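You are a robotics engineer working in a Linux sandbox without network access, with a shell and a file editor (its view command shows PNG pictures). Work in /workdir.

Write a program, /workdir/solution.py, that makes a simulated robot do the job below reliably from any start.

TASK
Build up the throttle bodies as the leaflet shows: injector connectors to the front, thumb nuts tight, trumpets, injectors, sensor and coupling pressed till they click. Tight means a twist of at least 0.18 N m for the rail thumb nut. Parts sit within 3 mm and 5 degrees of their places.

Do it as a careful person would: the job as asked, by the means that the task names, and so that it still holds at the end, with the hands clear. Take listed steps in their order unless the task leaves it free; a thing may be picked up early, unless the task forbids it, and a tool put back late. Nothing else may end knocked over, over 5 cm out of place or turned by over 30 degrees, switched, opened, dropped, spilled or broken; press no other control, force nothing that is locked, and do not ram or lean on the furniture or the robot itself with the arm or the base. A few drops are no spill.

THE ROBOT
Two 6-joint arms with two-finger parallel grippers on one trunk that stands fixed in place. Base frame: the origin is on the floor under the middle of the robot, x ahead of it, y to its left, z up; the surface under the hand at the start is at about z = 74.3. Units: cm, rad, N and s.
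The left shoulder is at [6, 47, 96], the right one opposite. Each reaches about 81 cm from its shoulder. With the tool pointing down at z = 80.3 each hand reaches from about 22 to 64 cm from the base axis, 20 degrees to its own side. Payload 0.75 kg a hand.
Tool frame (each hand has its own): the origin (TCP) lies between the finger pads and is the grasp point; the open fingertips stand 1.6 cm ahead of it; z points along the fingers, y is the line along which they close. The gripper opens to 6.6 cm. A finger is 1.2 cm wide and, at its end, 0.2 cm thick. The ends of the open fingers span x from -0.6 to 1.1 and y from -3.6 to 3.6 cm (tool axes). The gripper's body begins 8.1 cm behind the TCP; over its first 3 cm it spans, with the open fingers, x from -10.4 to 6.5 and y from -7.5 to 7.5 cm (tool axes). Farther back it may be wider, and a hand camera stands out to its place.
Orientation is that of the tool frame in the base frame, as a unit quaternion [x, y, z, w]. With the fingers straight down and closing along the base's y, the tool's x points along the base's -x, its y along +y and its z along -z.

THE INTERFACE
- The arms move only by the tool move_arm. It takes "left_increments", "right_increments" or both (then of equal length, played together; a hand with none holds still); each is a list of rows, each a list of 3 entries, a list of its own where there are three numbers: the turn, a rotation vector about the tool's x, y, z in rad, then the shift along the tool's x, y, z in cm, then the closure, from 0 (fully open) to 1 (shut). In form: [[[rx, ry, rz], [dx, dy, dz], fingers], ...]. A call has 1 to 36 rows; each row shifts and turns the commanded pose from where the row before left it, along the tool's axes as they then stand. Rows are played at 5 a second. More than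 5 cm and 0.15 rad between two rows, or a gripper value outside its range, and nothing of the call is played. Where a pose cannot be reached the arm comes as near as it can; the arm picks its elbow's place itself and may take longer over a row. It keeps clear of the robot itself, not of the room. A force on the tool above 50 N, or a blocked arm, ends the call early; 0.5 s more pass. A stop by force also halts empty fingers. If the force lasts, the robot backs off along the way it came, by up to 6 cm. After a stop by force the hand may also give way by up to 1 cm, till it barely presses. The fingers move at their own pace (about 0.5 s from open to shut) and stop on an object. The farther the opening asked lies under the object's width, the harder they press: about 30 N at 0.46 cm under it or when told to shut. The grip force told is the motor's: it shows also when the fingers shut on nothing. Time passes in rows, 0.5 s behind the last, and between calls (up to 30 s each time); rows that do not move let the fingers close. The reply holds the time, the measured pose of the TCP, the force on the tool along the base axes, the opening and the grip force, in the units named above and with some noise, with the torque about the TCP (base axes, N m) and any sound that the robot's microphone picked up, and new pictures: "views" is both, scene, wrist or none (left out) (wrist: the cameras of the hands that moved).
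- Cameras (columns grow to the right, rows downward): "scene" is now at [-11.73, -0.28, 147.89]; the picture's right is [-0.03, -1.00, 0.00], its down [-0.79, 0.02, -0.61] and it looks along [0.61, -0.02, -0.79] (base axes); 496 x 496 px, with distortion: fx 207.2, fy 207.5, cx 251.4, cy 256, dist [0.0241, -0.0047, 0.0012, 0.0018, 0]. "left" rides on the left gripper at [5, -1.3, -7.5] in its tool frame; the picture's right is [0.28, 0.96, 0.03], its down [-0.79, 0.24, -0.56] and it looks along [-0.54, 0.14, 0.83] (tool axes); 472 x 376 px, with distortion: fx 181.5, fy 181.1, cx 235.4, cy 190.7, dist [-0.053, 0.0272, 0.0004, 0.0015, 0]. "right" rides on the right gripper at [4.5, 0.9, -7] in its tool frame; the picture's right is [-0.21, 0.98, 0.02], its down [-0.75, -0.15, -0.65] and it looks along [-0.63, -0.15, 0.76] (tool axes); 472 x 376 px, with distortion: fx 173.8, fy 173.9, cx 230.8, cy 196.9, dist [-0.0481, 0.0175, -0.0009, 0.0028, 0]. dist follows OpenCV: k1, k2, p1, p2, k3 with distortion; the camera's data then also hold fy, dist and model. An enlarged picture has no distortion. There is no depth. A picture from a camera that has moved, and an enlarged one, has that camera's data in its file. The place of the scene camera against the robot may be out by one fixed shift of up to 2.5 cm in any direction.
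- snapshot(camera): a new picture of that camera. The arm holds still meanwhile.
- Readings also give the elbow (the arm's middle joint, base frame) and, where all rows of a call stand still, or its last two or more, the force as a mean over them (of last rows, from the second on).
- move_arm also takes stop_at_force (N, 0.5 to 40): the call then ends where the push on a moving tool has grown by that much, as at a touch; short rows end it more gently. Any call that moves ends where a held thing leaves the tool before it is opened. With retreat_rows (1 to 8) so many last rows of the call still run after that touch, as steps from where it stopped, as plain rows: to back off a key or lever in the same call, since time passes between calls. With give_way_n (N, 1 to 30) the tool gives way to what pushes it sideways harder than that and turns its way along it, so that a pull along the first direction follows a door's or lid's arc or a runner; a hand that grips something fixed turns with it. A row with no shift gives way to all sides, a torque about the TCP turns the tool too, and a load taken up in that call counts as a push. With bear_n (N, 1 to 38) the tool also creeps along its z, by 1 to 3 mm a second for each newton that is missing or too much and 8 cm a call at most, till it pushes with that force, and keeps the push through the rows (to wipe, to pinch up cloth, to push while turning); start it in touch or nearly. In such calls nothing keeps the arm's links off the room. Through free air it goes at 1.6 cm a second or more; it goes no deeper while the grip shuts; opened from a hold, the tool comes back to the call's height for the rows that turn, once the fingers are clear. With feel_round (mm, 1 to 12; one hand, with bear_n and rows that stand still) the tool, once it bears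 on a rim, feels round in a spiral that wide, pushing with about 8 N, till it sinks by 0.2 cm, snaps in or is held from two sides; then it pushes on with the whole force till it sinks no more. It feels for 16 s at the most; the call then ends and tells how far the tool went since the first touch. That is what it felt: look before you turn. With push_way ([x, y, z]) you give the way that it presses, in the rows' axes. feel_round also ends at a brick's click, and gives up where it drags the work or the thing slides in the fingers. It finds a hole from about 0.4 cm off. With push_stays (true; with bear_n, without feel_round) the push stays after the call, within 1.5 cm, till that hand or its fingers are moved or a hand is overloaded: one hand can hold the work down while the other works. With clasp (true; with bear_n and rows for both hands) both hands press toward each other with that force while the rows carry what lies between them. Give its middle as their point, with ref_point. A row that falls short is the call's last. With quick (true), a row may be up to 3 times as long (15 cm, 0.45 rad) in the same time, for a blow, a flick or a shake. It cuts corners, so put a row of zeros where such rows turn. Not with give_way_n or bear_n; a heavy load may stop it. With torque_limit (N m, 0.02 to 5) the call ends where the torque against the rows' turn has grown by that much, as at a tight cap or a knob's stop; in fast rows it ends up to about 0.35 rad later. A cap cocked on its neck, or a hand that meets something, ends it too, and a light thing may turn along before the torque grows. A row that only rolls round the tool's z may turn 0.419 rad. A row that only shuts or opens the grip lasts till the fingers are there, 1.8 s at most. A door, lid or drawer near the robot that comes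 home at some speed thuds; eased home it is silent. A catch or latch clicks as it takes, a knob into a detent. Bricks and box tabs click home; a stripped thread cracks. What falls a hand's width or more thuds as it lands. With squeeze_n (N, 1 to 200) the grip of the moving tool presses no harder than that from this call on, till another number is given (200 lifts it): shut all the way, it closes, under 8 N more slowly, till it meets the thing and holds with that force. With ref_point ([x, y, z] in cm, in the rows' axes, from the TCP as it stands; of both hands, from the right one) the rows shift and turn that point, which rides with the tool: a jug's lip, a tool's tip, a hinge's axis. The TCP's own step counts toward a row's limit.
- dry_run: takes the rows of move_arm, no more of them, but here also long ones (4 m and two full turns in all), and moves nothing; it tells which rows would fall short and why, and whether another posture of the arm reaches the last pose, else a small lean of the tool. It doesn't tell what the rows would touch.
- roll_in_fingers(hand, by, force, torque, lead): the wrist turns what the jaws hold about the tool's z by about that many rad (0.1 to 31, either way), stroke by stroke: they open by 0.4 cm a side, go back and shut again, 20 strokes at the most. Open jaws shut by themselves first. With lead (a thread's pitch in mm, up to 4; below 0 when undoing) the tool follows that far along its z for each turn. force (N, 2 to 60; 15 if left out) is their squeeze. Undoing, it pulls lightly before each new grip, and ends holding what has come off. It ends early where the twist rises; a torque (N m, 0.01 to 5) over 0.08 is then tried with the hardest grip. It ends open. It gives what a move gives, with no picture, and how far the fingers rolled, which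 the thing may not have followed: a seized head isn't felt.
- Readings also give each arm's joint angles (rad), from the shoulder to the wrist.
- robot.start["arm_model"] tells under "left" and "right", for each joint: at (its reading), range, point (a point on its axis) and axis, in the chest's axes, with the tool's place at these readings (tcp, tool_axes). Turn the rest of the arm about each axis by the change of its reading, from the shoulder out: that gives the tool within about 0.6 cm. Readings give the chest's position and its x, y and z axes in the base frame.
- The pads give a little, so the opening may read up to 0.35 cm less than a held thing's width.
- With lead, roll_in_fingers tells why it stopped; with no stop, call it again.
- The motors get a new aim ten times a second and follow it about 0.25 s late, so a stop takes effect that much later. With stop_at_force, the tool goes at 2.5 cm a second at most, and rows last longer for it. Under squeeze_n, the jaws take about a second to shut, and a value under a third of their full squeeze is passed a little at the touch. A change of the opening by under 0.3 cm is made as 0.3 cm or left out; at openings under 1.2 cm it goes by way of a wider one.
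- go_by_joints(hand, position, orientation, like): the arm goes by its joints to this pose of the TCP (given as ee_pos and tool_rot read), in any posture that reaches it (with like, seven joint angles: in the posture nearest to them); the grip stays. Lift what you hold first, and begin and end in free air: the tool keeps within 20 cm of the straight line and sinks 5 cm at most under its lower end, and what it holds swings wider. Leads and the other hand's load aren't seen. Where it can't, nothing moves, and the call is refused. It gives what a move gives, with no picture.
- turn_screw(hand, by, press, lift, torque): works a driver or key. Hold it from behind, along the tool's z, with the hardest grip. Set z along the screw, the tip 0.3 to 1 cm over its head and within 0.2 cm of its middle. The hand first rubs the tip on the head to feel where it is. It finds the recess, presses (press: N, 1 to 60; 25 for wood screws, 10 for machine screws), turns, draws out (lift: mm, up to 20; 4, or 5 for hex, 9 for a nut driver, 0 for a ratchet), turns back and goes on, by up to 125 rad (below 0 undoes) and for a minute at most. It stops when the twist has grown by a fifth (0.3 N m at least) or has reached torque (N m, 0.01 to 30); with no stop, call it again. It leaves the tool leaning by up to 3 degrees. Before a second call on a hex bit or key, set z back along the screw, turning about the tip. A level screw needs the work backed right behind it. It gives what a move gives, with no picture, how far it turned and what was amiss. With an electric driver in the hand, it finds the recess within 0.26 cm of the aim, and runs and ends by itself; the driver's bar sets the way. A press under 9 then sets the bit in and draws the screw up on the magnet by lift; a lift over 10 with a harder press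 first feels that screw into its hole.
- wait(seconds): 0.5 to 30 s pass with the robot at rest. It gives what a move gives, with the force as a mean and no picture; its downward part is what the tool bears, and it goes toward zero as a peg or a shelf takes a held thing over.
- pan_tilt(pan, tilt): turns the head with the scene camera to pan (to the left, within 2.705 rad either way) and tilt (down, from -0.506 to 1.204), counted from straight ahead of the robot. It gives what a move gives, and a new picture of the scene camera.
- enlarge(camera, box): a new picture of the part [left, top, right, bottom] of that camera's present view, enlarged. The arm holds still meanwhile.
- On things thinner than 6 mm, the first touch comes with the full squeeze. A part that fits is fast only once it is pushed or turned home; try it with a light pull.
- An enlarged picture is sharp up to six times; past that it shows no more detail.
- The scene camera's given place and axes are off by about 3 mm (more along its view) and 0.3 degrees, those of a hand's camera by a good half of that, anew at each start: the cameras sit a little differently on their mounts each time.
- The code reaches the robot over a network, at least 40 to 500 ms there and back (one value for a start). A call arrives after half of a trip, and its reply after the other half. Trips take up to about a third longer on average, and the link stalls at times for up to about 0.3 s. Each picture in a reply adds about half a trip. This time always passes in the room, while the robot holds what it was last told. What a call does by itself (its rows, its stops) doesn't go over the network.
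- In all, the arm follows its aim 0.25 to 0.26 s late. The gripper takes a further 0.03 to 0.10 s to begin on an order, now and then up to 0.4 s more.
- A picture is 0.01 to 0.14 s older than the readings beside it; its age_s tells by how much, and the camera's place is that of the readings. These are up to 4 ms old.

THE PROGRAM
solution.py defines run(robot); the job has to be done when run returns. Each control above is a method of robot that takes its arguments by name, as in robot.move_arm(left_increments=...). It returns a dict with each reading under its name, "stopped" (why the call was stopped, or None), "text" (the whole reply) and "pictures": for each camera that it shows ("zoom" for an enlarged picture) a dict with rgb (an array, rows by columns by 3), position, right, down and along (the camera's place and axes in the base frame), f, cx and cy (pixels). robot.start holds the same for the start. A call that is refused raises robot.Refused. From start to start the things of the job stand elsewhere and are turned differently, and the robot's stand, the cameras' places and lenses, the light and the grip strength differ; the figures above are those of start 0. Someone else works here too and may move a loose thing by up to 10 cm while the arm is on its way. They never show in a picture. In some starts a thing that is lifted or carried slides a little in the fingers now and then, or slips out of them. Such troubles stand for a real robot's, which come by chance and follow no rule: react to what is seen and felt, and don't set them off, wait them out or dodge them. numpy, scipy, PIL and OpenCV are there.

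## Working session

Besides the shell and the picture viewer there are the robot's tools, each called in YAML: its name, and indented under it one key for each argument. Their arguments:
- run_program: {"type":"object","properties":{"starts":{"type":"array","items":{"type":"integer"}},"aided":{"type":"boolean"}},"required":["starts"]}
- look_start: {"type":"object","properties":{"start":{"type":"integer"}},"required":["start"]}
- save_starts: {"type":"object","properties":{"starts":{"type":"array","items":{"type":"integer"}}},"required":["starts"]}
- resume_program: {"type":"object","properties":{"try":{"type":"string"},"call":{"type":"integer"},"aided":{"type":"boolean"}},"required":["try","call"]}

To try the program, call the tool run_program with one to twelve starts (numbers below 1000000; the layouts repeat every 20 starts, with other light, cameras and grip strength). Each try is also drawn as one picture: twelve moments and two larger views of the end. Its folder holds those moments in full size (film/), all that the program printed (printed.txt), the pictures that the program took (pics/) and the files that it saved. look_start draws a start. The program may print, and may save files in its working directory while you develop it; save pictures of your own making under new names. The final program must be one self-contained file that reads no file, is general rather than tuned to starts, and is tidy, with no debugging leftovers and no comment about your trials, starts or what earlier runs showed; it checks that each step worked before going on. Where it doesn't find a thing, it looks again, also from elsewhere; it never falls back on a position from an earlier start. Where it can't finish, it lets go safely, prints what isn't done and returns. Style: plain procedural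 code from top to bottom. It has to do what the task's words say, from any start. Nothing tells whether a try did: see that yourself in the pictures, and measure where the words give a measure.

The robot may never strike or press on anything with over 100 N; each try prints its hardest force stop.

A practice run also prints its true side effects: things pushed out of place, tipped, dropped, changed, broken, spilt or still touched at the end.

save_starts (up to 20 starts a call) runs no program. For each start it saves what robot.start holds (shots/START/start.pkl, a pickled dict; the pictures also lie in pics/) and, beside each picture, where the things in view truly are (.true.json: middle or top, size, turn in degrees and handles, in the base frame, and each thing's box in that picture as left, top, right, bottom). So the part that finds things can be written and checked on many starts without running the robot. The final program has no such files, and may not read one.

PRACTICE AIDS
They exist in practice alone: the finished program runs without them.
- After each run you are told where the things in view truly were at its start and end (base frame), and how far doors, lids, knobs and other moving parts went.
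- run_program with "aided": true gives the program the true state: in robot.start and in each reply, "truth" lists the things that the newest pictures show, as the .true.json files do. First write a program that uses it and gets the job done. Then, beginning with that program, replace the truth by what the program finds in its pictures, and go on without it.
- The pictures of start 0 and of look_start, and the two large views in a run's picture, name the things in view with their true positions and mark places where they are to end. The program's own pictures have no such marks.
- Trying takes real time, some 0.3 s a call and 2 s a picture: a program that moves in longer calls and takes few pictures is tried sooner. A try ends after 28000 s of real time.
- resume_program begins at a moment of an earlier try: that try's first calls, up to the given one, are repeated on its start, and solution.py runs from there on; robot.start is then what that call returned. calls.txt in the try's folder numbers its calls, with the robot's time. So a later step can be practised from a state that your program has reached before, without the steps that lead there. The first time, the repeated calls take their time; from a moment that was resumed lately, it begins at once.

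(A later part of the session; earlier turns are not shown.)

```bash
cd /workdir && cat src/d_arms.py src/e_calibrate.py
```

```text
# ---------------------------------------------------------------- arms

SHOULDERS = {'left': np.array([6, 47, 96.0]), 'right': np.array([6, -47, 96.0])}
LINKS = ((2, (0, 0, 0)), (1, (6, 0, 30)), (1, (20, 0, 0)), (0, (10, 0, 0)), (1, (10.5, 0, 0)), (0, (9.5, 0, 0)))
UPPER_ARM, FOREARM, HAND_LENGTH, STRETCH = np.hypot(6, 30), 30.0, 20.0, 59.3
LOWEST = np.array([-2.0, -0.9, 0.58, -2.6, 0.3, -2.85])
HIGHEST = np.array([2.0, 1.19, 2.6, 2.6, 2.05, 2.85])
STIFFNESS = np.array([180, 150, 250, 80, 110, 20.0])
OPEN, FINGERTIP = 6.6, np.array([0.3, 0, 1.616])


def forward_kinematics(hand, joints):
    """The tool's pose, and each joint's axis and place."""
    pose, axes, places = shift(*SHOULDERS[hand]), [], []
    for (axis, link), angle in zip(LINKS, joints - (0, 0, np.pi / 2, 0, 0, 0)):
        axes.append(pose[:3, axis])
        places.append(pose[:3, 3])
        pose = pose @ turn(*np.eye(3)[axis] * angle) @ shift(*link)
    return pose @ turn(y=np.pi / 2), np.array(axes), np.array(places)


def inverse_kinematics(hand, pose):
    wrist = apply(pose, (0, 0, -HAND_LENGTH)) - SHOULDERS[hand]
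    span, waist = min(norm(wrist), UPPER_ARM + FOREARM - 0.01), bearing(wrist)
    rise = np.arctan2(wrist[2], norm(wrist[:2]))
    upper = rise + np.arccos((span ** 2 + UPPER_ARM ** 2 - FOREARM ** 2) / (2 * span * UPPER_ARM))
    fore = rise - np.arccos((span ** 2 + FOREARM ** 2 - UPPER_ARM ** 2) / (2 * span * FOREARM))
    shoulder = np.arctan2(30, 6) - upper
    rest = turn(y=fore) @ turn(z=-waist) @ pose @ turn(y=-np.pi / 2)
    return np.array([waist, shoulder, np.pi / 2 - fore - shoulder, np.arctan2(rest[1, 0], -rest[2, 0]),
                     np.arccos(np.clip(rest[0, 0], -1, 1)), np.arctan2(rest[0, 1], rest[0, 2])])


def gravity_load(hand, joints):
    """The torque of the arm's own weight on each joint, in N m."""
    tool, axes, places = forward_kinematics(hand, joints)
    centres = np.vstack([(places[:-1] + places[1:]) / 2, apply(tool, (-1.5, 0, -10))])
    weights = np.triu(np.ones((6, 6))) * (0, 0.09, 0.031, 0.04, 0.012, 0.059)
    levers = weights @ centres - weights.sum(1)[:, None] * places
    return levers[:, 0] * axes[:, 1] - levers[:, 1] * axes[:, 0]


def true_pose(hand, joints, errors):
    """Where the tool truly is at these readings: with the joints' offsets and sag, and the misfit of the arm's foot."""
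    sag = np.r_[0, errors[6:10], 0] * gravity_load(hand, joints)
    return nudge(errors[10:16], SHOULDERS[hand]) @ forward_kinematics(hand, joints + errors[:6] + sag)[0]


def joints_for(hand, pose):
    """The readings at which the tool truly has this pose."""
    errors = job.errors[hand]
    joints = inverse_kinematics(hand, inverse(nudge(errors[10:16], SHOULDERS[hand])) @ pose) - errors[:6]
    return joints - np.r_[0, errors[6:10], 0] * gravity_load(hand, joints)


def reachable(hand, pose):
    if not 20 < norm(apply(pose, (0, 0, -HAND_LENGTH)) - SHOULDERS[hand] - job.errors[hand][10:13]) < STRETCH:
        return False
    joints = joints_for(hand, pose)
    return bool((joints > LOWEST).all() and (joints < HIGHEST).all())


def read_pose(hand):
    return frame(Rotation.from_quat(job.reply[hand + '_tool_rot']).as_matrix(), job.reply[hand + '_ee_pos'])


def read_joints(hand):
    """The joint angles that best suit the readings of the tool's pose and of the elbow's place."""
    pose = read_pose(hand)
    joints = inverse_kinematics(hand, pose)
    _, axes, places = forward_kinematics(hand, joints)
    elbow = np.cross(axes, places[2] - places).T * (1, 1, 0, 0, 0, 0)
    slopes = np.vstack([jacobian(hand, joints, np.zeros(3)) * np.c_[[1, 1, 1, 5, 5, 5]], elbow])
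    return joints + np.linalg.lstsq(slopes, np.r_[np.zeros(6), job.reply[hand + '_elbow'] - places[2]], rcond=None)[0]


def tool_pose(hand):
    return true_pose(hand, read_joints(hand), job.errors[hand])


def held_pose(hand):
    return tool_pose(hand) @ inverse(job.arms[hand].grasp)


def finger_gap(hand):
    return job.reply[hand + '_finger_gap']


def twist(hand):
    return job.reply[hand + '_torque'][2]


def jacobian(hand, joints, point):
    """How a point of the tool frame shifts and turns with each joint."""
    tool, axes, places = forward_kinematics(hand, joints)
    return np.r_[np.cross(axes, apply(tool, point) - places).T, axes.T]


def rows_for(hand, aims, pace):
    """The rows that lead the motors' aim through a list of joint angles, by at most so many cm a row."""
    arm = job.arms[hand]
    rows, pose = [], forward_kinematics(hand, arm.aim)[0]
    for aim in aims:
        share, start = 0.0, arm.aim
        while share < 1:
            speed = jacobian(hand, arm.aim, np.zeros(3)) @ (aim - start)
            needed = max(norm(speed[:3]) / pace, norm(speed[3:]) / 0.12, abs(aim - start).max() / 0.15, 1e-6)
            share = min(1.0, share + (1 - share) / np.ceil(needed * (1 - share)) + 1e-9)
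            arm.aim = start + share * (aim - start)
            last, pose = pose, forward_kinematics(hand, arm.aim)[0]
            step = step_of(inverse(last) @ pose)
            rows.append([step[3:].tolist(), step[:3].tolist(), arm.closure])
    return rows


def play(rows, **options):
    """Plays the rows of one hand or both, and listens for a part that clicks home or pops off."""
    count = max(map(len, rows.values()))
    rows = {hand: [[[0] * 3, [0] * 3, job.arms[hand].closure]] * (count - len(rows[hand])) + rows[hand] for hand in rows}
    for first in range(0, count, 36):
        job.reply = job.robot.move_arm(**{hand + '_increments': rows[hand][first:first + 36] for hand in rows},
                                       **options)
        heard = str(job.reply.get('heard'))
        job.fastened = 'pop' not in heard and (job.fastened or 'snap' in heard or 'click' in heard)
        if job.reply['stopped'] or 'out of reach' in job.reply['text']:
            for hand in rows:
                job.arms[hand].aim = read_joints(hand)
            raise Trouble(f"a move was stopped: {job.reply['stopped'] or 'out of reach'}")


def command(hand, aims, pace=3.5, **options):
    play({hand: rows_for(hand, aims, pace)}, **options)


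def lag_scale(hand, joints):
    """Sag and friction grow with a joint's load."""
    return 1 + abs(gravity_load(hand, joints))


def aims_for(hand, path):
    """Aims that lie ahead of a path of joint readings by what each joint has lately lagged in that direction."""
    arm = job.arms[hand]
    aims, last, arm.run = [], read_joints(hand), np.zeros(6)
    for joints in path:
        change = joints - last
        arm.run = np.where(change * arm.run > 0, arm.run + change, change)
        ways = np.where(abs(arm.run) > 0.002, arm.run > 0, arm.ways)
        if (ways != arm.ways)[1:3].any():
            aims.append(last + arm.lags[ways, range(6)] * lag_scale(hand, last))
        aims.append(joints + arm.lags[ways, range(6)] * lag_scale(hand, joints))
        last, arm.ways = joints, ways
    return aims


def follow(hand, path, pace=3.5, **options):
    """Moves through joint readings in free air, and learns from how far the joints lag at the end."""
    arm, aims = job.arms[hand], aims_for(hand, path)
    command(hand, aims + aims[-1:], pace, **options)
    surprise = (arm.aim - read_joints(hand)) / lag_scale(hand, path[-1]) - arm.lags[arm.ways, range(6)]
    arm.lags[arm.ways, range(6)] += (abs(arm.run) > 0.015) * 0.3 * np.clip(surprise, -0.002, 0.002)
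    arm.friction = abs(job.reply[hand + '_contact_force'][2])


def touching(hand):
    return job.reply[hand + '_contact_force'][2] > job.arms[hand].friction + 5


def relax(*hands):
    """Takes the strain off the arms."""
    rows = {}
    for hand in hands:
        arm, joints = job.arms[hand], read_joints(hand)
        rows[hand] = rows_for(hand, np.linspace(arm.aim, joints + arm.lags.mean(0) * lag_scale(hand, joints), 3), 4)
    play(rows)


def glide(hand, pose, pace=1.0, **options):
    """Moves the tool along a straight line."""
    start = tool_pose(hand)
    step = step_of(pose @ inverse(start), start[:3, 3])
    count = int(max(norm(step[:3]) / pace, norm(step[3:]) / 0.1)) + 1
    path = [joints_for(hand, nudge(step * (k + 1) / count, start[:3, 3]) @ start) for k in range(count)]
    follow(hand, np.clip(path, LOWEST - 0.1, HIGHEST + 0.02), **options)


def fine_step(hand, joints, point, error):
    """The joint step that moves a point of the tool by an error while the elbow, which sticks, stays as it is."""
    weights = np.array([1, 1, 1, 2, 2, 2])
    slopes = jacobian(hand, joints, point) * weights[:, None] * (1, 1, 0, 1, 1, 1)
    return np.linalg.lstsq(slopes, error * weights, rcond=None)[0]


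def backed_off(hand, pose, offset):
    """The pose at this offset from which fine steps lead to the given one."""
    joints = joints_for(hand, pose)
    return true_pose(hand, joints + fine_step(hand, joints, FINGERTIP, np.r_[offset, 0, 0, 0]), job.errors[hand])


def pose_error(hand, pose, point):
    tool = tool_pose(hand)
    return step_of(pose @ inverse(tool), apply(tool, point))


def creep(hand, pose, point=FINGERTIP, **options):
    """One fine step toward a pose. The shoulder's play is taken up where it turns round; a small rise is left out."""
    arm, joints, error = job.arms[hand], read_joints(hand), pose_error(hand, pose, point)
    error[2] *= not 0 < error[2] < 0.25
    step, start = fine_step(hand, joints, point, error), arm.aim.copy()
    way = int(step[1] > 0)
    if abs(step[1]) > 0.001 and way != arm.ways[1]:
        start[1] = joints[1] + (0.9 * arm.lags[way, 1] + 0.1 * arm.lags[1 - way, 1]) * lag_scale(hand, joints)[1]
        arm.ways[1] = way
    count = int(norm(error[:3]) / 0.7) + 1
    command(hand, [start + step * min(k / count, 1) for k in range(count + 2)], **options)


def settle(hand, pose, point=FINGERTIP, within=0.05, slack=0.12):
    """Creeps until a point of the tool is within so many cm of its place sideways, and no higher than the slack."""
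    for _ in range(8):
        error = pose_error(hand, pose, point)
        if touching(hand) or norm(error[:2]) < within and -slack < error[2] < slack + 0.25:
            break
        creep(hand, pose, point)


def set_fingers(hand, gap, **options):
    job.arms[hand].closure = float(np.clip(1 - gap / OPEN, 0, 1))
    command(hand, [job.arms[hand].aim] * 2, **options)


def roll(hand, angle, step=0.4, **options):
    """Rolls the wrist alone."""
    count = int(abs(angle) / step) + 1
    job.arms[hand].aim = job.arms[hand].aim + (0, 0, 0, 0, 0, angle)
    play({hand: [[[0, 0, angle / count * (k < count)], [0, 0, 0], job.arms[hand].closure] for k in range(count + 2)]},
         **options)


def anchor(hand):
    """In free air: gives the motors a known aim, from which the rows then count."""
    arm, joints = job.arms[hand], read_joints(hand)
    aim = joints + arm.lags.mean(0) * lag_scale(hand, joints)
    pose = forward_kinematics(hand, aim)[0]
    job.reply = job.robot.go_by_joints(hand=hand, position=pose[:3, 3].tolist(), like=job.reply[hand + '_joint angles'],
                                       orientation=Rotation.from_matrix(pose[:3, :3]).as_quat().tolist())
    arm.aim = aim


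def pointing(way, lean=0.0, roll=0.0):
    """The tool's axes with the fingers leaning from straight down toward a bearing."""
    return turn(z=way) @ turn(y=np.pi - lean) @ turn(z=roll)


def rest_pose(hand):
    way = np.sign(SHOULDERS[hand][1]) * 20 * DEG
    return shift(*SHOULDERS[hand]) @ turn(z=way) @ shift(x=33, z=6) @ pointing(0)


def set_up(robot):
    """Swings the arms out of the head camera's way and notes each camera's lens and how it shows the bare table."""
    vars(job).clear()
    vars(job).update(robot=robot, reply=robot.start, scale=0.97, table=74.3, shapes={}, lenses={}, greys={}, arms={},
                     things=[], bank=None, fastened=False,
                     errors={'scene': np.zeros(3), 'left': np.zeros(22), 'right': np.zeros(22)})
    for hand in HANDS:
        job.lenses[hand] = robot.start['pictures'].get(hand) or robot.snapshot(camera=hand)['pictures'][hand]
        job.greys[hand] = np.median(job.lenses[hand]['rgb'][:250], (0, 1))
        job.arms[hand] = Record(mount=inverse(read_pose(hand)) @ given_pose(job.lenses[hand]), aim=read_joints(hand),
                                closure=0.0, friction=5.0, ways=np.ones(6, int), load=None, grasp=None,
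                                lags=np.array([[-2, -5.2, -3.4, -2, -1, -2], [2, -0.5, 0, 2, 1, 2]]) / 1000)
    for hand in HANDS:
        anchor(hand)
        follow(hand, [joints_for(hand, rest_pose(hand))])
    job.lenses['scene'] = robot.pan_tilt(pan=0, tilt=0.88)['pictures']['scene']
    job.greys['scene'] = np.median(job.lenses['scene']['rgb'][200:300, 120:380], (0, 1))


# ---------------------------------------------------------------- calibration

ARM_SPREAD = np.r_[[2.5 * DEG] * 6, 0.002, 0.003, 0.01, 0.01, [2] * 3, [DEG] * 3, 0.12, 0.12, 0.25, [0.2 * DEG] * 3]
LOOSE = np.array([2, 2, 2, 0.1, 0.1, 0.1])


def sighting(picture, subject, shape, pose, information):
    """What a fit tells the calibration: the subject's pose before the camera, at unit size, and how firmly."""
    back = inverse(picture.pose)
    pivot = apply(pose, shape.centre)
    change = np.array([step_of(back @ nudge(step, pivot) @ picture.pose) / 1e-4 for step in 1e-4 * np.eye(6)]).T
    doubt = change @ np.linalg.inv(information) @ change.T + np.diag([0.04 ** 2] * 3 + [0.002 ** 2] * 3)
    seen = back @ pose
    seen[:3, 3] /= job.scale if subject == 'bank' else 1
    return Record(camera=picture.camera, given=picture.given, subject=subject, seen=seen,
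                  weight=np.linalg.inv(np.linalg.cholesky(doubt)))


def misfit(view, values):
    """How far a sighting is from what the values predict: bank place and turn, size, and the cameras' errors."""
    errors = {'scene': values[5:8], 'left': values[8:30], 'right': values[30:]}[view.camera]
    seen = view.seen.copy()
    if view.subject == 'bank':
        seen[:3, 3] *= values[4]
        predicted = inverse(camera_pose(view.camera, view.given, errors)) @ shift(*values[:3]) @ turn(z=values[3])
    else:
        mount = job.arms[view.camera].mount
        predicted = inverse(nudge(errors[16:], mount[:3, 3]) @ mount)
    return view.weight @ step_of(predicted @ inverse(seen))


def adjust(views, rounds):
    """Improves the calibration by robust least squares over all sightings."""
    values = np.r_[job.bank.pose[:3, 3], bearing(job.bank.pose[:, 0]), job.scale,
                   job.errors['scene'], job.errors['left'], job.errors['right']]
    expected = np.r_[values[:4], 0.97, np.zeros(47)]
    prior = np.diag(np.r_[50, 50, 50, 1, 0.04, [0.3 * DEG] * 3, ARM_SPREAD, ARM_SPREAD] ** -2.0)
    columns = {'scene': range(8), 'left': np.r_[0:5, 8:30], 'right': np.r_[0:5, 30:52]}
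    for index in range(rounds):
        information, pull = prior.copy(), prior @ (expected - values)
        for view in views:
            error, slopes = misfit(view, values), np.zeros((52, 6))
            for k in columns[view.camera]:
                slopes[k] = (misfit(view, values + 1e-5 * np.eye(52)[k]) - error) / 1e-5
            trust = 1 if index == 0 and view is views[-1] else 1 / (1 + error @ error / 30)
            information += trust * slopes @ slopes.T
            pull -= trust * slopes @ error
        values = values + np.linalg.solve(information, pull)
    job.bank.pose, job.table, job.scale = shift(*values[:3]) @ turn(z=values[3]), values[2], values[4]
    job.errors = {'scene': values[5:8], 'left': values[8:30], 'right': values[30:]}


def sight_bank(camera, doubt):
    """Finds the bank in a camera whose aim may be out by that angle."""
    shape = shape_of('bank')
    centre = apply(job.bank.pose, shape.centre)
    picture = zoom(camera, centre, 15 + 35 * doubt)
    eye, guesses = picture.pose[:3, 3], []
    for roll in np.linspace(-doubt, doubt, 2 * int(doubt / 0.03) + 3):
        pose = nudge(np.r_[0, 0, 0, roll * unit(centre - eye)], eye) @ job.bank.pose
        pixels, score = best_shift(edge_layers(picture, shape, pose, 8), 1.5 * doubt * picture.f + 10, 3)
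        guesses.append((score, swing(picture, centre, pixels) @ pose))
    guesses.sort(key=lambda guess: -guess[0])
    for _, pose in guesses[:3]:
        pose, found, information = fit([picture], shape, pose, LOOSE, reaches=(14, 10, 8, 6, 4, 3, 2, 2))
        if found > 0.45:
            return sighting(picture, 'bank', shape, pose, information)
    return None


def sight_fingers(hand):
    shape = finger_shape(finger_gap(hand))
    picture = zoom(hand, apply(tool_pose(hand), (0, 0, -0.5)), 3.0)
    tool = picture.pose @ inverse(job.arms[hand].mount)
    pose, _, information = fit([picture], shape, tool, [0.2, 0.2, 0.3, 0.004, 0.004, 0.004], tool[:3, :3],
                               reaches=(16, 12, 8, 6, 4, 3, 2))
    return sighting(picture, 'fingers', shape, pose, information)


def viewpoint(hand, target, way, radius, height, roll):
    """The tool pose that shows a target to the hand's camera, with the wrist so placed against the shoulder."""
    wrist = SHOULDERS[hand] + (radius * np.cos(way), radius * np.sin(way), height)
    line = unit(target - wrist)
    return shift(*wrist) @ pointing(bearing(line), np.arccos(-line[2]), roll) @ turn(y=0.03) @ shift(z=HAND_LENGTH)


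def calibrate():
    """Shows the bank to each hand's camera from many postures and works out where the arms truly are."""
    views = [view for view in [sight_bank('scene', 0.01)] if view]
    postures = ((20, 42, 24, 0), (0, 52, 22, 0), (-14, 50, 22, -60), (-25, 36, 24, -20), (0, 34, 30, 70),
                (14, 53, 21, 80), (40, 52, 16, 20), (55, 36, 18, -50))
    for hand in HANDS:
        side, count = np.sign(SHOULDERS[hand][1]), 0
        set_fingers(hand, 2.5)
        views.append(sight_fingers(hand))
        job.arms[hand].closure = 0.0
        for way, radius, height, roll in postures:
            centre = apply(job.bank.pose, (0, 0, 4))
            way = bearing(centre - SHOULDERS[hand]) + side * way * DEG
            pose = viewpoint(hand, centre, way, radius, height, side * roll * DEG)
            if reachable(hand, pose):
                follow(hand, [joints_for(hand, pose)])
                view = sight_bank(hand, (8 if count == 0 else 4 if count < 3 else 2) * DEG)
                if view:
                    views.append(view)
                    adjust(views, 2)
                    count += 1
        follow(hand, [joints_for(hand, rest_pose(hand))])
        if count < 4:
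            raise Trouble(f"the {hand} hand's camera does not make out the bank")
    adjust(views, 2)
```

```bash
cd /workdir && cat src/f_survey.py src/g_plan.py
```

```text
# ---------------------------------------------------------------- finding things

# Per kind: how many there are, the colour that gives it away, and how it may lie: (tilt, roll, height, turns to try).
LOOKS = {
    'bank': (1, 'k', [(0, 0, -3, 60), (0, 0, 0, 60), (0, 0, 3, 60)]),
    'rail': (1, 'r', [(0, 0, 0, 45), (90, 0, 0, 60)]),
    'long trumpet': (1, 'y', [(0, 0, 0, 1), (180, 0, 0, 1), (85, 0, 0, 30)]),
    'short trumpet': (2, 'b', [(0, 0, 0, 1), (180, 0, 0, 1), (83, 0, 0, 30)]),
    'ring': (3, 'o', [(0, 0, 0, 1)]),
    'injector': (3, 'g', [(0, 0, 0.6, 24), (90, 90, 0, 30), (90, -90, 0, 30)]),
    'sensor': (1, 'y', [(0, 0, 0.6, 1), (90, 0, 0, 30)]),
    'coupling': (1, 'y', [(0, 0, 0, 1), (90, 0, 0, 30)]),
    'nut': (2, 'k', [(0, 0, 0, 1), (180, 0, 0, 1), (90, 0, 0, 20)]),
}
PEGS = ('sensor', 'injector')
SURE = 0.52


def things_of(kind):
    return [thing for thing in job.things if thing.kind == kind]


def loose_parts():
    return [thing for thing in job.things if thing.seat is None and thing.kind != 'rack']


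def forget(thing):
    job.things = [other for other in job.things if other is not thing]


def centre_of(thing):
    return apply(thing.pose, shape_of(thing.kind).centre)


def screen(picture, *left_out):
    """Tells a picture what may stand in the way: the other things and the hands."""
    picture.screens = [(shape_of(thing.kind), thing.pose) for thing in job.things
                       if not any(thing is other for other in left_out)]
    if picture.camera in HANDS:
        picture.screens.append((finger_shape(finger_gap(picture.camera) - 0.1), tool_pose(picture.camera)))
    else:
        picture.screens += [(shape(finger_gap(hand)), tool_pose(hand))
                            for hand in HANDS for shape in (finger_shape, hand_shape)]
    return picture


def close_up(camera, thing, margin=0.6):
    return screen(zoom(camera, centre_of(thing), shape_of(thing.kind).radius + margin), thing)


def move_bank(pose):
    for thing in job.things:
        if thing.seat is not None:
            thing.pose = pose @ thing.seat


def level(pose):
    return shift(*pose[:2, 3], job.table) @ turn(z=bearing(pose[:, 0]))


def see_bank(hand):
    """Fits the bank afresh, as this hand's camera has it."""
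    pose, score = match(close_up(hand, job.bank), 'bank', [level(job.bank.pose)], 1.2, [1, 1, 0.5, 0.02, 0.02, 0.05])
    if score < SURE:
        raise Trouble('the bank is not where it was')
    move_bank(pose)


def resting_poses(kind, floor):
    """The poses in which a thing may lie on a floor of this height."""
    for tilt, roll, height, count in LOOKS[kind][2]:
        pose = turn(x=tilt * DEG) @ turn(z=roll * DEG) @ shift(*-shape_of(kind).centre)
        pose = shift(z=floor + height * job.scale - apply(pose, shape_of(kind).cloud)[:, 2].min()) @ pose
        yield from (turn(z=2 * np.pi * k / count) @ pose for k in range(count))


def patches(picture, kind):
    """The places on the table that show a thing's colour where no known thing accounts for it."""
    shape, colour, eye = shape_of(kind), LOOKS[kind][1], picture.pose[:3, 3]
    mask = (colour_maps(picture)[colour] > 0.5).astype(np.uint8)
    for body, pose in picture.screens:
        points = apply(pose, body.skin[~np.isin(body.colours, list('ksS')) | (colour == 'k')])
        for pixel, far in zip(np.clip(project(picture, points), -99, 999), norm(points - eye, axis=1)):
            cv2.circle(mask, (int(pixel[0]), int(pixel[1])), int((0.3 + body.mesh / 2) * picture.f / far + 1), 0, -1)
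    _, _, stats, middles = cv2.connectedComponentsWithStats(cv2.morphologyEx(mask, cv2.MORPH_CLOSE, np.ones((3, 3))))
    places = at_height(picture, middles[1:], job.table + 1)
    shares = stats[1:, 4] * (norm(places - eye, axis=1) / picture.f / shape.mesh) ** 2 / np.sum(shape.colours == colour)
    keep = (shares > 0.04) & (shares < 0.9) & (abs(places[:, :2] - (46, 0)) < (33, 72)).all(1)
    return places[keep][np.argsort(-shares[keep])][:10]


def identify(camera, kind, place):
    """Tries a kind's resting poses on a close-up of a place; gives the best one and its score."""
    shape = shape_of(kind)
    picture = screen(zoom(camera, place, shape.radius + 2), *things_of('bank') * (kind == 'bank'))
    raised = kind != 'bank' and (abs(apply(inverse(job.bank.pose), place)[:2]) < (14, 5)).all()
    guesses = []
    for pose in resting_poses(kind, job.table + 0.8 * raised):
        middle = apply(pose, shape.skin[shape.colours == LOOKS[kind][1]].mean(0))
        guesses.append(shift(*at_height(picture, project(picture, place), middle[2]) - middle) @ pose)
    depth = 3 if kind == 'bank' else 0.1
    pose, score = match(picture, kind, guesses, min(6, 0.8 * shape.radius), [3, 3, depth, 0.004, 0.004, 0.3])
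    return pose, score * min(1, 0.4 + 2.5 * in_view(picture, shape, pose, shape.skin[::5]).mean())


def find_bank(views):
    """Finds the bank by its black plate, wherever it stands."""
    for view in views:
        view.screens = []
    finds = [identify('scene', 'bank', place) for view in views for place in patches(view, 'bank')]
    pose, score = max(finds, key=lambda find: find[1], default=(None, 0))
    if score < SURE:
        raise Trouble('the bank is not to be seen')
    return pose


def find_parts(views, kind):
    """Adds the missing parts of a kind that these views show."""
    finds, tried = [], []
    while len(things_of(kind)) < LOOKS[kind][0]:
        for view in views:
            for place in patches(screen(view), kind):
                if all(norm(place - other) > 1 for other in tried):
                    tried.append(place)
                    pose, score = identify(view.camera, kind, place)
                    doubt = 0.08 * (place[0] > 72) + 0.04 * (pose[2, 2] < 0.9)
                    finds.append((score - doubt, Record(kind=kind, pose=pose, seat=None)))
        finds = [(score, part) for score, part in finds if score > SURE
                 and all(norm(centre_of(part) - centre_of(thing)) > 1.5 for thing in job.things)]
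        if not finds:
            return
        job.things.append(max(finds, key=lambda find: find[0])[1])


def find_rack():
    """The rack is under the injectors that stand in it."""
    feet = [part.pose[:3, 3] for part in things_of('injector') if part.pose[2, 2] > 0.9 and part.seat is None]
    if len(feet) > 1 and not things_of('rack'):
        rack = Record(kind='rack', pose=level(shift(*np.mean(feet, 0)) @ turn(z=bearing(feet[1] - feet[0]))), seat=None)
        rack.pose, _ = match(close_up('scene', rack, 3), 'rack', [rack.pose], 4, [3, 3, 0.1, 0.004, 0.004, 0.05])
        job.things.append(rack)


def find_missing(views):
    for kind in list(LOOKS)[1:]:
        find_parts(views, kind)
        find_rack()
    return [kind for kind in LOOKS if len(things_of(kind)) < LOOKS[kind][0]]


def table_views():
    return [zoom('scene', (48, y, job.table), 28) for y in (0, 40, -40)]


def still_there(views, thing):
    """Checks a loose thing in the view that has it nearest the middle; one that is hidden there is trusted."""
    view = screen(min(views, key=lambda view: abs(project(view, centre_of(thing))[0] - view.rgb.shape[1] / 2)), thing)
    shape = shape_of(thing.kind)
    if in_view(view, shape, thing.pose, shape.skin[::5]).mean() < 0.15 or centre_of(thing)[0] < 23:
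        return True
    return match(view, thing.kind, [thing.pose], 0.6, [0.5, 0.5, 0.1, 0.004, 0.004, 0.05])[1] > SURE


def survey(wanted=()):
    """Brings the list of things up to date. Where a wanted kind is short, the hands' cameras search the table too."""
    for hand in HANDS:
        park(hand)
    views = table_views()
    pose, score = match(screen(views[0], job.bank), 'bank', [level(job.bank.pose)], 2, [2, 2, 0.05, 0.002, 0.002, 0.1])
    if score < SURE + 0.08:
        pose = find_bank(views)
        pose = shift(*at_height(views[0], project(views[0], pose[:3, 3]), job.table) - pose[:3, 3]) @ pose
    move_bank(level(pose))
    for part in loose_parts():
        if not any(part is arm.load for arm in job.arms.values()) and not still_there(views, part):
            forget(part)
    missing = find_missing(views)
    for (x, y), hand in product(((46, 8), (26, 18), (60, 30), (40, 56)), HANDS):
        if set(missing) & set(wanted):
            target = np.array([x, np.sign(SHOULDERS[hand][1]) * y, job.table])
            line = (target - SHOULDERS[hand])[:2]
            travel(hand, viewpoint(hand, target, bearing(line), min(norm(line), 50), 22, 0))
            missing = find_missing([zoom(hand, target, 40)])
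            park(hand)


# ---------------------------------------------------------------- planning

# Per part: the height at which it is gripped; how far the fingertips reach past that; its width there; the opening
# that clears it; how far above its seat it first meets the bank; and below what height it has entered.
PARTS = {
    'sensor': Record(grip=2.4, bite=0.7, width=2.2, opening=3.4, entry=1.2, entered=0.8),
    'injector': Record(grip=4.9, bite=0.5, width=0.9, opening=2.4, entry=1.2, entered=0.8),
    'rail': Record(grip=1.1, bite=0.8, width=2.0, opening=3.2, entry=3.6, entered=0.6),
    'nut': Record(grip=1.0, bite=0.55, width=2.55, opening=3.8, entry=1.6, entered=1.25),
    'coupling': Record(grip=1.5, bite=0.7, width=1.8, opening=3.0, entry=1.2, entered=1.0),
    'ring': Record(grip=0.4, bite=0.25, width=0.2, opening=1.8, entry=0, entered=2.2),
    'short trumpet': Record(grip=3.85, bite=1.0, width=5.5, opening=6.6, entry=1.0, entered=0.7),
    'long trumpet': Record(grip=6.05, bite=1.0, width=5.5, opening=6.6, entry=1.0, entered=0.7),
}
RING_DROP = 2.1


def hand_shape(gap):
    """The hand behind its fingers' ends, roughly."""
    key = 'hand', round(gap, 1)
    if key not in job.shapes:
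        blocks = [box((-2.6, 2.8), (side * (gap / 2 + 0.3), side * (gap / 2 + 2.3)), (-8, -3), 'k') for side in (1, -1)]
        blocks += [box((-3, 3), (-7.5, 7.5), (-10, -8.1), 'k'), box((-10.4, -3), (-2.6, 2.6), (-12, -8.1), 'k'),
                   box((3.3, 7), (-3, 3), (-10, -6.8), 'k'), box((-3, 3), (-3, 3), (-23, -10), 'k')]
        job.shapes[key] = make_shape([], blocks, mesh=2.0)
    return job.shapes[key]


def surroundings(*left_out):
    """A search tree of the skins of all things but these."""
    return cKDTree(np.vstack([apply(thing.pose, shape_of(thing.kind).cloud) for thing in job.things
                              if not any(thing is other for other in left_out)]))


def distance(tree, points, limit=2.5):
    return min(limit, tree.query(points, distance_upper_bound=limit)[0].min())


def clearance(hand, pose, gap, tree, load=None):
    """How much room the hand has to spare: to the things, the table and the robot's deck."""
    fingers, body = apply(pose, finger_shape(round(gap, 1)).cloud[::5]), apply(pose, hand_shape(gap).cloud)
    if load is not None:
        fingers = np.vstack([fingers, apply(pose, load)])
    deck = np.vstack([fingers, body]) - SHOULDERS[hand] - job.errors[hand][10:13] - (13.5, 0, -12)
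    return min(distance(tree, fingers), distance(tree, body, 3.3) - 0.8, body[:, 2].min() - job.table - 0.6,
               np.maximum(deck[:, 0], deck[:, 2]).min() - 0.8)


def raised(hand, pose, height):
    """The pose so much higher, and drawn in if the arm would not reach that."""
    wrist = apply(pose, (0, 0, -HAND_LENGTH)) + height * UP - SHOULDERS[hand] - job.errors[hand][10:13]
    excess = norm(wrist[:2]) - np.sqrt(max((STRETCH + 0.4) ** 2 - wrist[2] ** 2, 0))
    return shift(*-max(excess, 0) * unit(wrist[:2]), height) @ pose


def travel(hand, pose):
    """Takes the hand and its load to a pose, over whatever lies between."""
    arm, start = job.arms[hand], tool_pose(hand)
    tree, gap = surroundings(arm.load), max(finger_gap(hand), OPEN * (1 - arm.closure))
    load = apply(inverse(arm.grasp), shape_of(arm.load.kind).cloud[::8]) if arm.load else None
    room = min([2.0] + [clearance(hand, end, gap, tree, load) - 0.2 for end in (start, pose)])
    for top in pose[2, 3] + np.arange(2, 24, 3):
        rise, fall = ([joints_for(hand, raised(hand, end, height))
                       for height in np.linspace(0, max(top - end[2, 3], 0), int(max(top - end[2, 3], 0) / 2.5 + 1.9))]
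                      for end in (start, pose))
        count = int(max(abs(fall[-1] - rise[-1]) * (20, 20, 16, 10, 10, 9))) + 2
        path = rise[1:] + list(np.linspace(rise[-1], fall[-1], count)[1:]) + fall[-2::-1]
        if all(clearance(hand, true_pose(hand, joints, job.errors[hand]), gap, tree, load) > room for joints in path):
            break
    follow(hand, np.clip(path, LOWEST - 0.1, HIGHEST + 0.02), pace=4.5)
    if arm.load:
        arm.load.pose = held_pose(hand)


def park(hand):
    if norm(step_of(inverse(rest_pose(hand)) @ tool_pose(hand))[:3]) > 4:
        travel(hand, rest_pose(hand))


def grasps(part):
    """Ways to hold a part, as tool poses in its frame. The rail may be taken askew, as it rolls into the pads."""
    data, up = PARTS[part.kind], part.pose[2, :3]
    if part.kind == 'rail':
        turns = [turn(x=skew * DEG - np.arctan2(up[1], up[2])) @ turn(z=way)
                 for skew, way in product((0, 12, -12, 22, -22, 30, -30), (0, np.pi))]
    elif abs(up[2]) < 0.7:
        turns = [turn(z=bearing(up)) @ turn(y=np.pi / 2) @ turn(z=way) for way in (0, np.pi)]
    else:
        turns = [turn(x=np.pi * (up[2] < 0)) @ turn(z=way * DEG) for way in range(0, 360, 15)]
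    asides = {'rail': ((-2.2, 0), (2.2, 0)), 'ring': ((0, -2.28), (0, 2.28))}.get(part.kind, ((0, 0),))
    foot = apply(part.pose, shape_of(part.kind).cloud)[:, 2].min()
    tips = FINGERTIP + np.array(list(product((-0.5, 0.5), (-data.opening / 2, data.opening / 2), [0])))
    for aside, axes, lean in product(asides, turns, range(-16, 57, 8)):
        grasp = (shift(z=data.grip * job.scale) @ axes @ shift(*np.array(aside) * job.scale) @ pointing(0, lean * DEG)
                 @ shift(*(data.bite * UP - FINGERTIP)))
        yield shift(*up * max(0, foot + 0.15 - apply(part.pose @ grasp, tips)[:, 2].min())) @ grasp


def posture_cost(hand, pose, gap, tree, known):
    """How awkward a tool pose is; infinite where the arm cannot take it."""
    key = hand, gap, (pose.round(2) + 0.0).tobytes()
    if key not in known:
        known[key] = np.inf
        if pose[2, 2] < -0.45 and reachable(hand, pose) and reachable(hand, shift(z=3) @ pose):
            room = clearance(hand, pose, gap, tree)
            if room > 0.25:
                span = norm(apply(pose, (0, 0, -HAND_LENGTH)) - SHOULDERS[hand] - job.errors[hand][10:13])
                known[key] = (0.6 / min(room, 1.5) ** 2 + max(0, span - 56) / 4 + (joints_for(hand, pose)[5] / 5) ** 2
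                              + 5.5 * (1 + pose[2, 2]) + 0.15 * (pose[2, 0] > 0.05) + 8 * abs(pose[2, 1]))
    return known[key]


def plan(part, goals):
    """The cheapest hand and grasp that take a part to one of these (pose, cost) goals; the cost may be infinite."""
    tree, known, opening = surroundings(part), {}, PARTS[part.kind].opening
    best = Record(part=part, cost=np.inf)
    options = [(posture_cost(hand, part.pose @ grasp, opening, tree, known), hand, grasp)
               for hand, grasp in product(HANDS, grasps(part))]
    for (cost, hand, grasp), (goal, extra) in product(sorted(options, key=lambda option: option[0]), goals):
        if cost + extra + 0.3 < best.cost:
            total = cost + extra + posture_cost(hand, goal @ grasp, opening - 0.4, tree, known)
            if total < best.cost:
                best = Record(part=part, hand=hand, grasp=grasp, cost=total)
    return best


def best_goal(hand, goals):
    """The goal that a hand's load is most easily taken to, or None."""
    arm, tree = job.arms[hand], surroundings(job.arms[hand].load)
    costs = [extra + posture_cost(hand, shift(z=0.3) @ goal @ arm.grasp, finger_gap(hand), tree, {})
             for goal, extra in goals]
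    return goals[np.argmin(costs)][0] if min(costs, default=np.inf) < np.inf else None


def seat_goals(kind, seat):
    """The poses in which a part may be set on its seat. An injector that faces wrongly has to be set again."""
    spins = {'rail': (0, 180)}.get(kind, range(0, 360, 30))
    seat = job.bank.pose @ seat @ shift(z=RING_DROP * job.scale * (kind == 'ring'))
    return [(seat @ turn(z=spin * DEG), 6 * (kind == 'injector' and spin != 0)) for spin in spins]


def free_goals(part, swept):
    """Free places on the table near a part: upright if that can be, else lying so that the next grasp can right it."""
    rests = [pose for pose in resting_poses(part.kind, job.table) if pose[2, 2] < 0.9 or part.kind not in PEGS]
    rests = [max(rests, key=lambda pose: pose[2, 2]), min(rests, key=lambda pose: abs(pose[2, 2]))]
    tree, lane, goals = surroundings(part), cKDTree(swept), []
    ground = cKDTree(tree.data[::3, :2])
    for rest in rests[:1 if part.pose[2, 2] > 0.7 else 2]:
        lying, some = rest[2, 2] < 0.9, []
        if lying and abs(part.pose[2, 2]) < 0.7:
            rest = rest @ turn(z=bearing(rest[2]) - bearing(part.pose[2]))
        for x, y, spin in product(range(27, 60, 4), range(-58, 59, 4), range(0, 360, 30)):
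            pose, hand = shift(x, y) @ turn(z=spin * DEG) @ rest, HANDS[y < 0]
            outline, reach = apply(pose, shape_of(part.kind).cloud[::60])[:, :2], norm(SHOULDERS[hand][:2] - (x, y))
            if 28 < reach < 56 and distance(ground, outline, 4) > 3.5 and distance(lane, outline, 6) > 5:
                cost = norm(centre_of(part)[:2] - (x, y)) / 30 + ((reach - 43) / 20) ** 2
                if lying:
                    righting = shift(x, y, job.table + 1.5) @ pointing(bearing(-pose[:, 2]), 48 * DEG)
                    cost += 8 + min(6, posture_cost(hand, righting, PARTS[part.kind].opening, tree, {}))
                some.append((pose, cost))
        goals += sorted(some, key=lambda goal: goal[1])[:60]
    return goals
```

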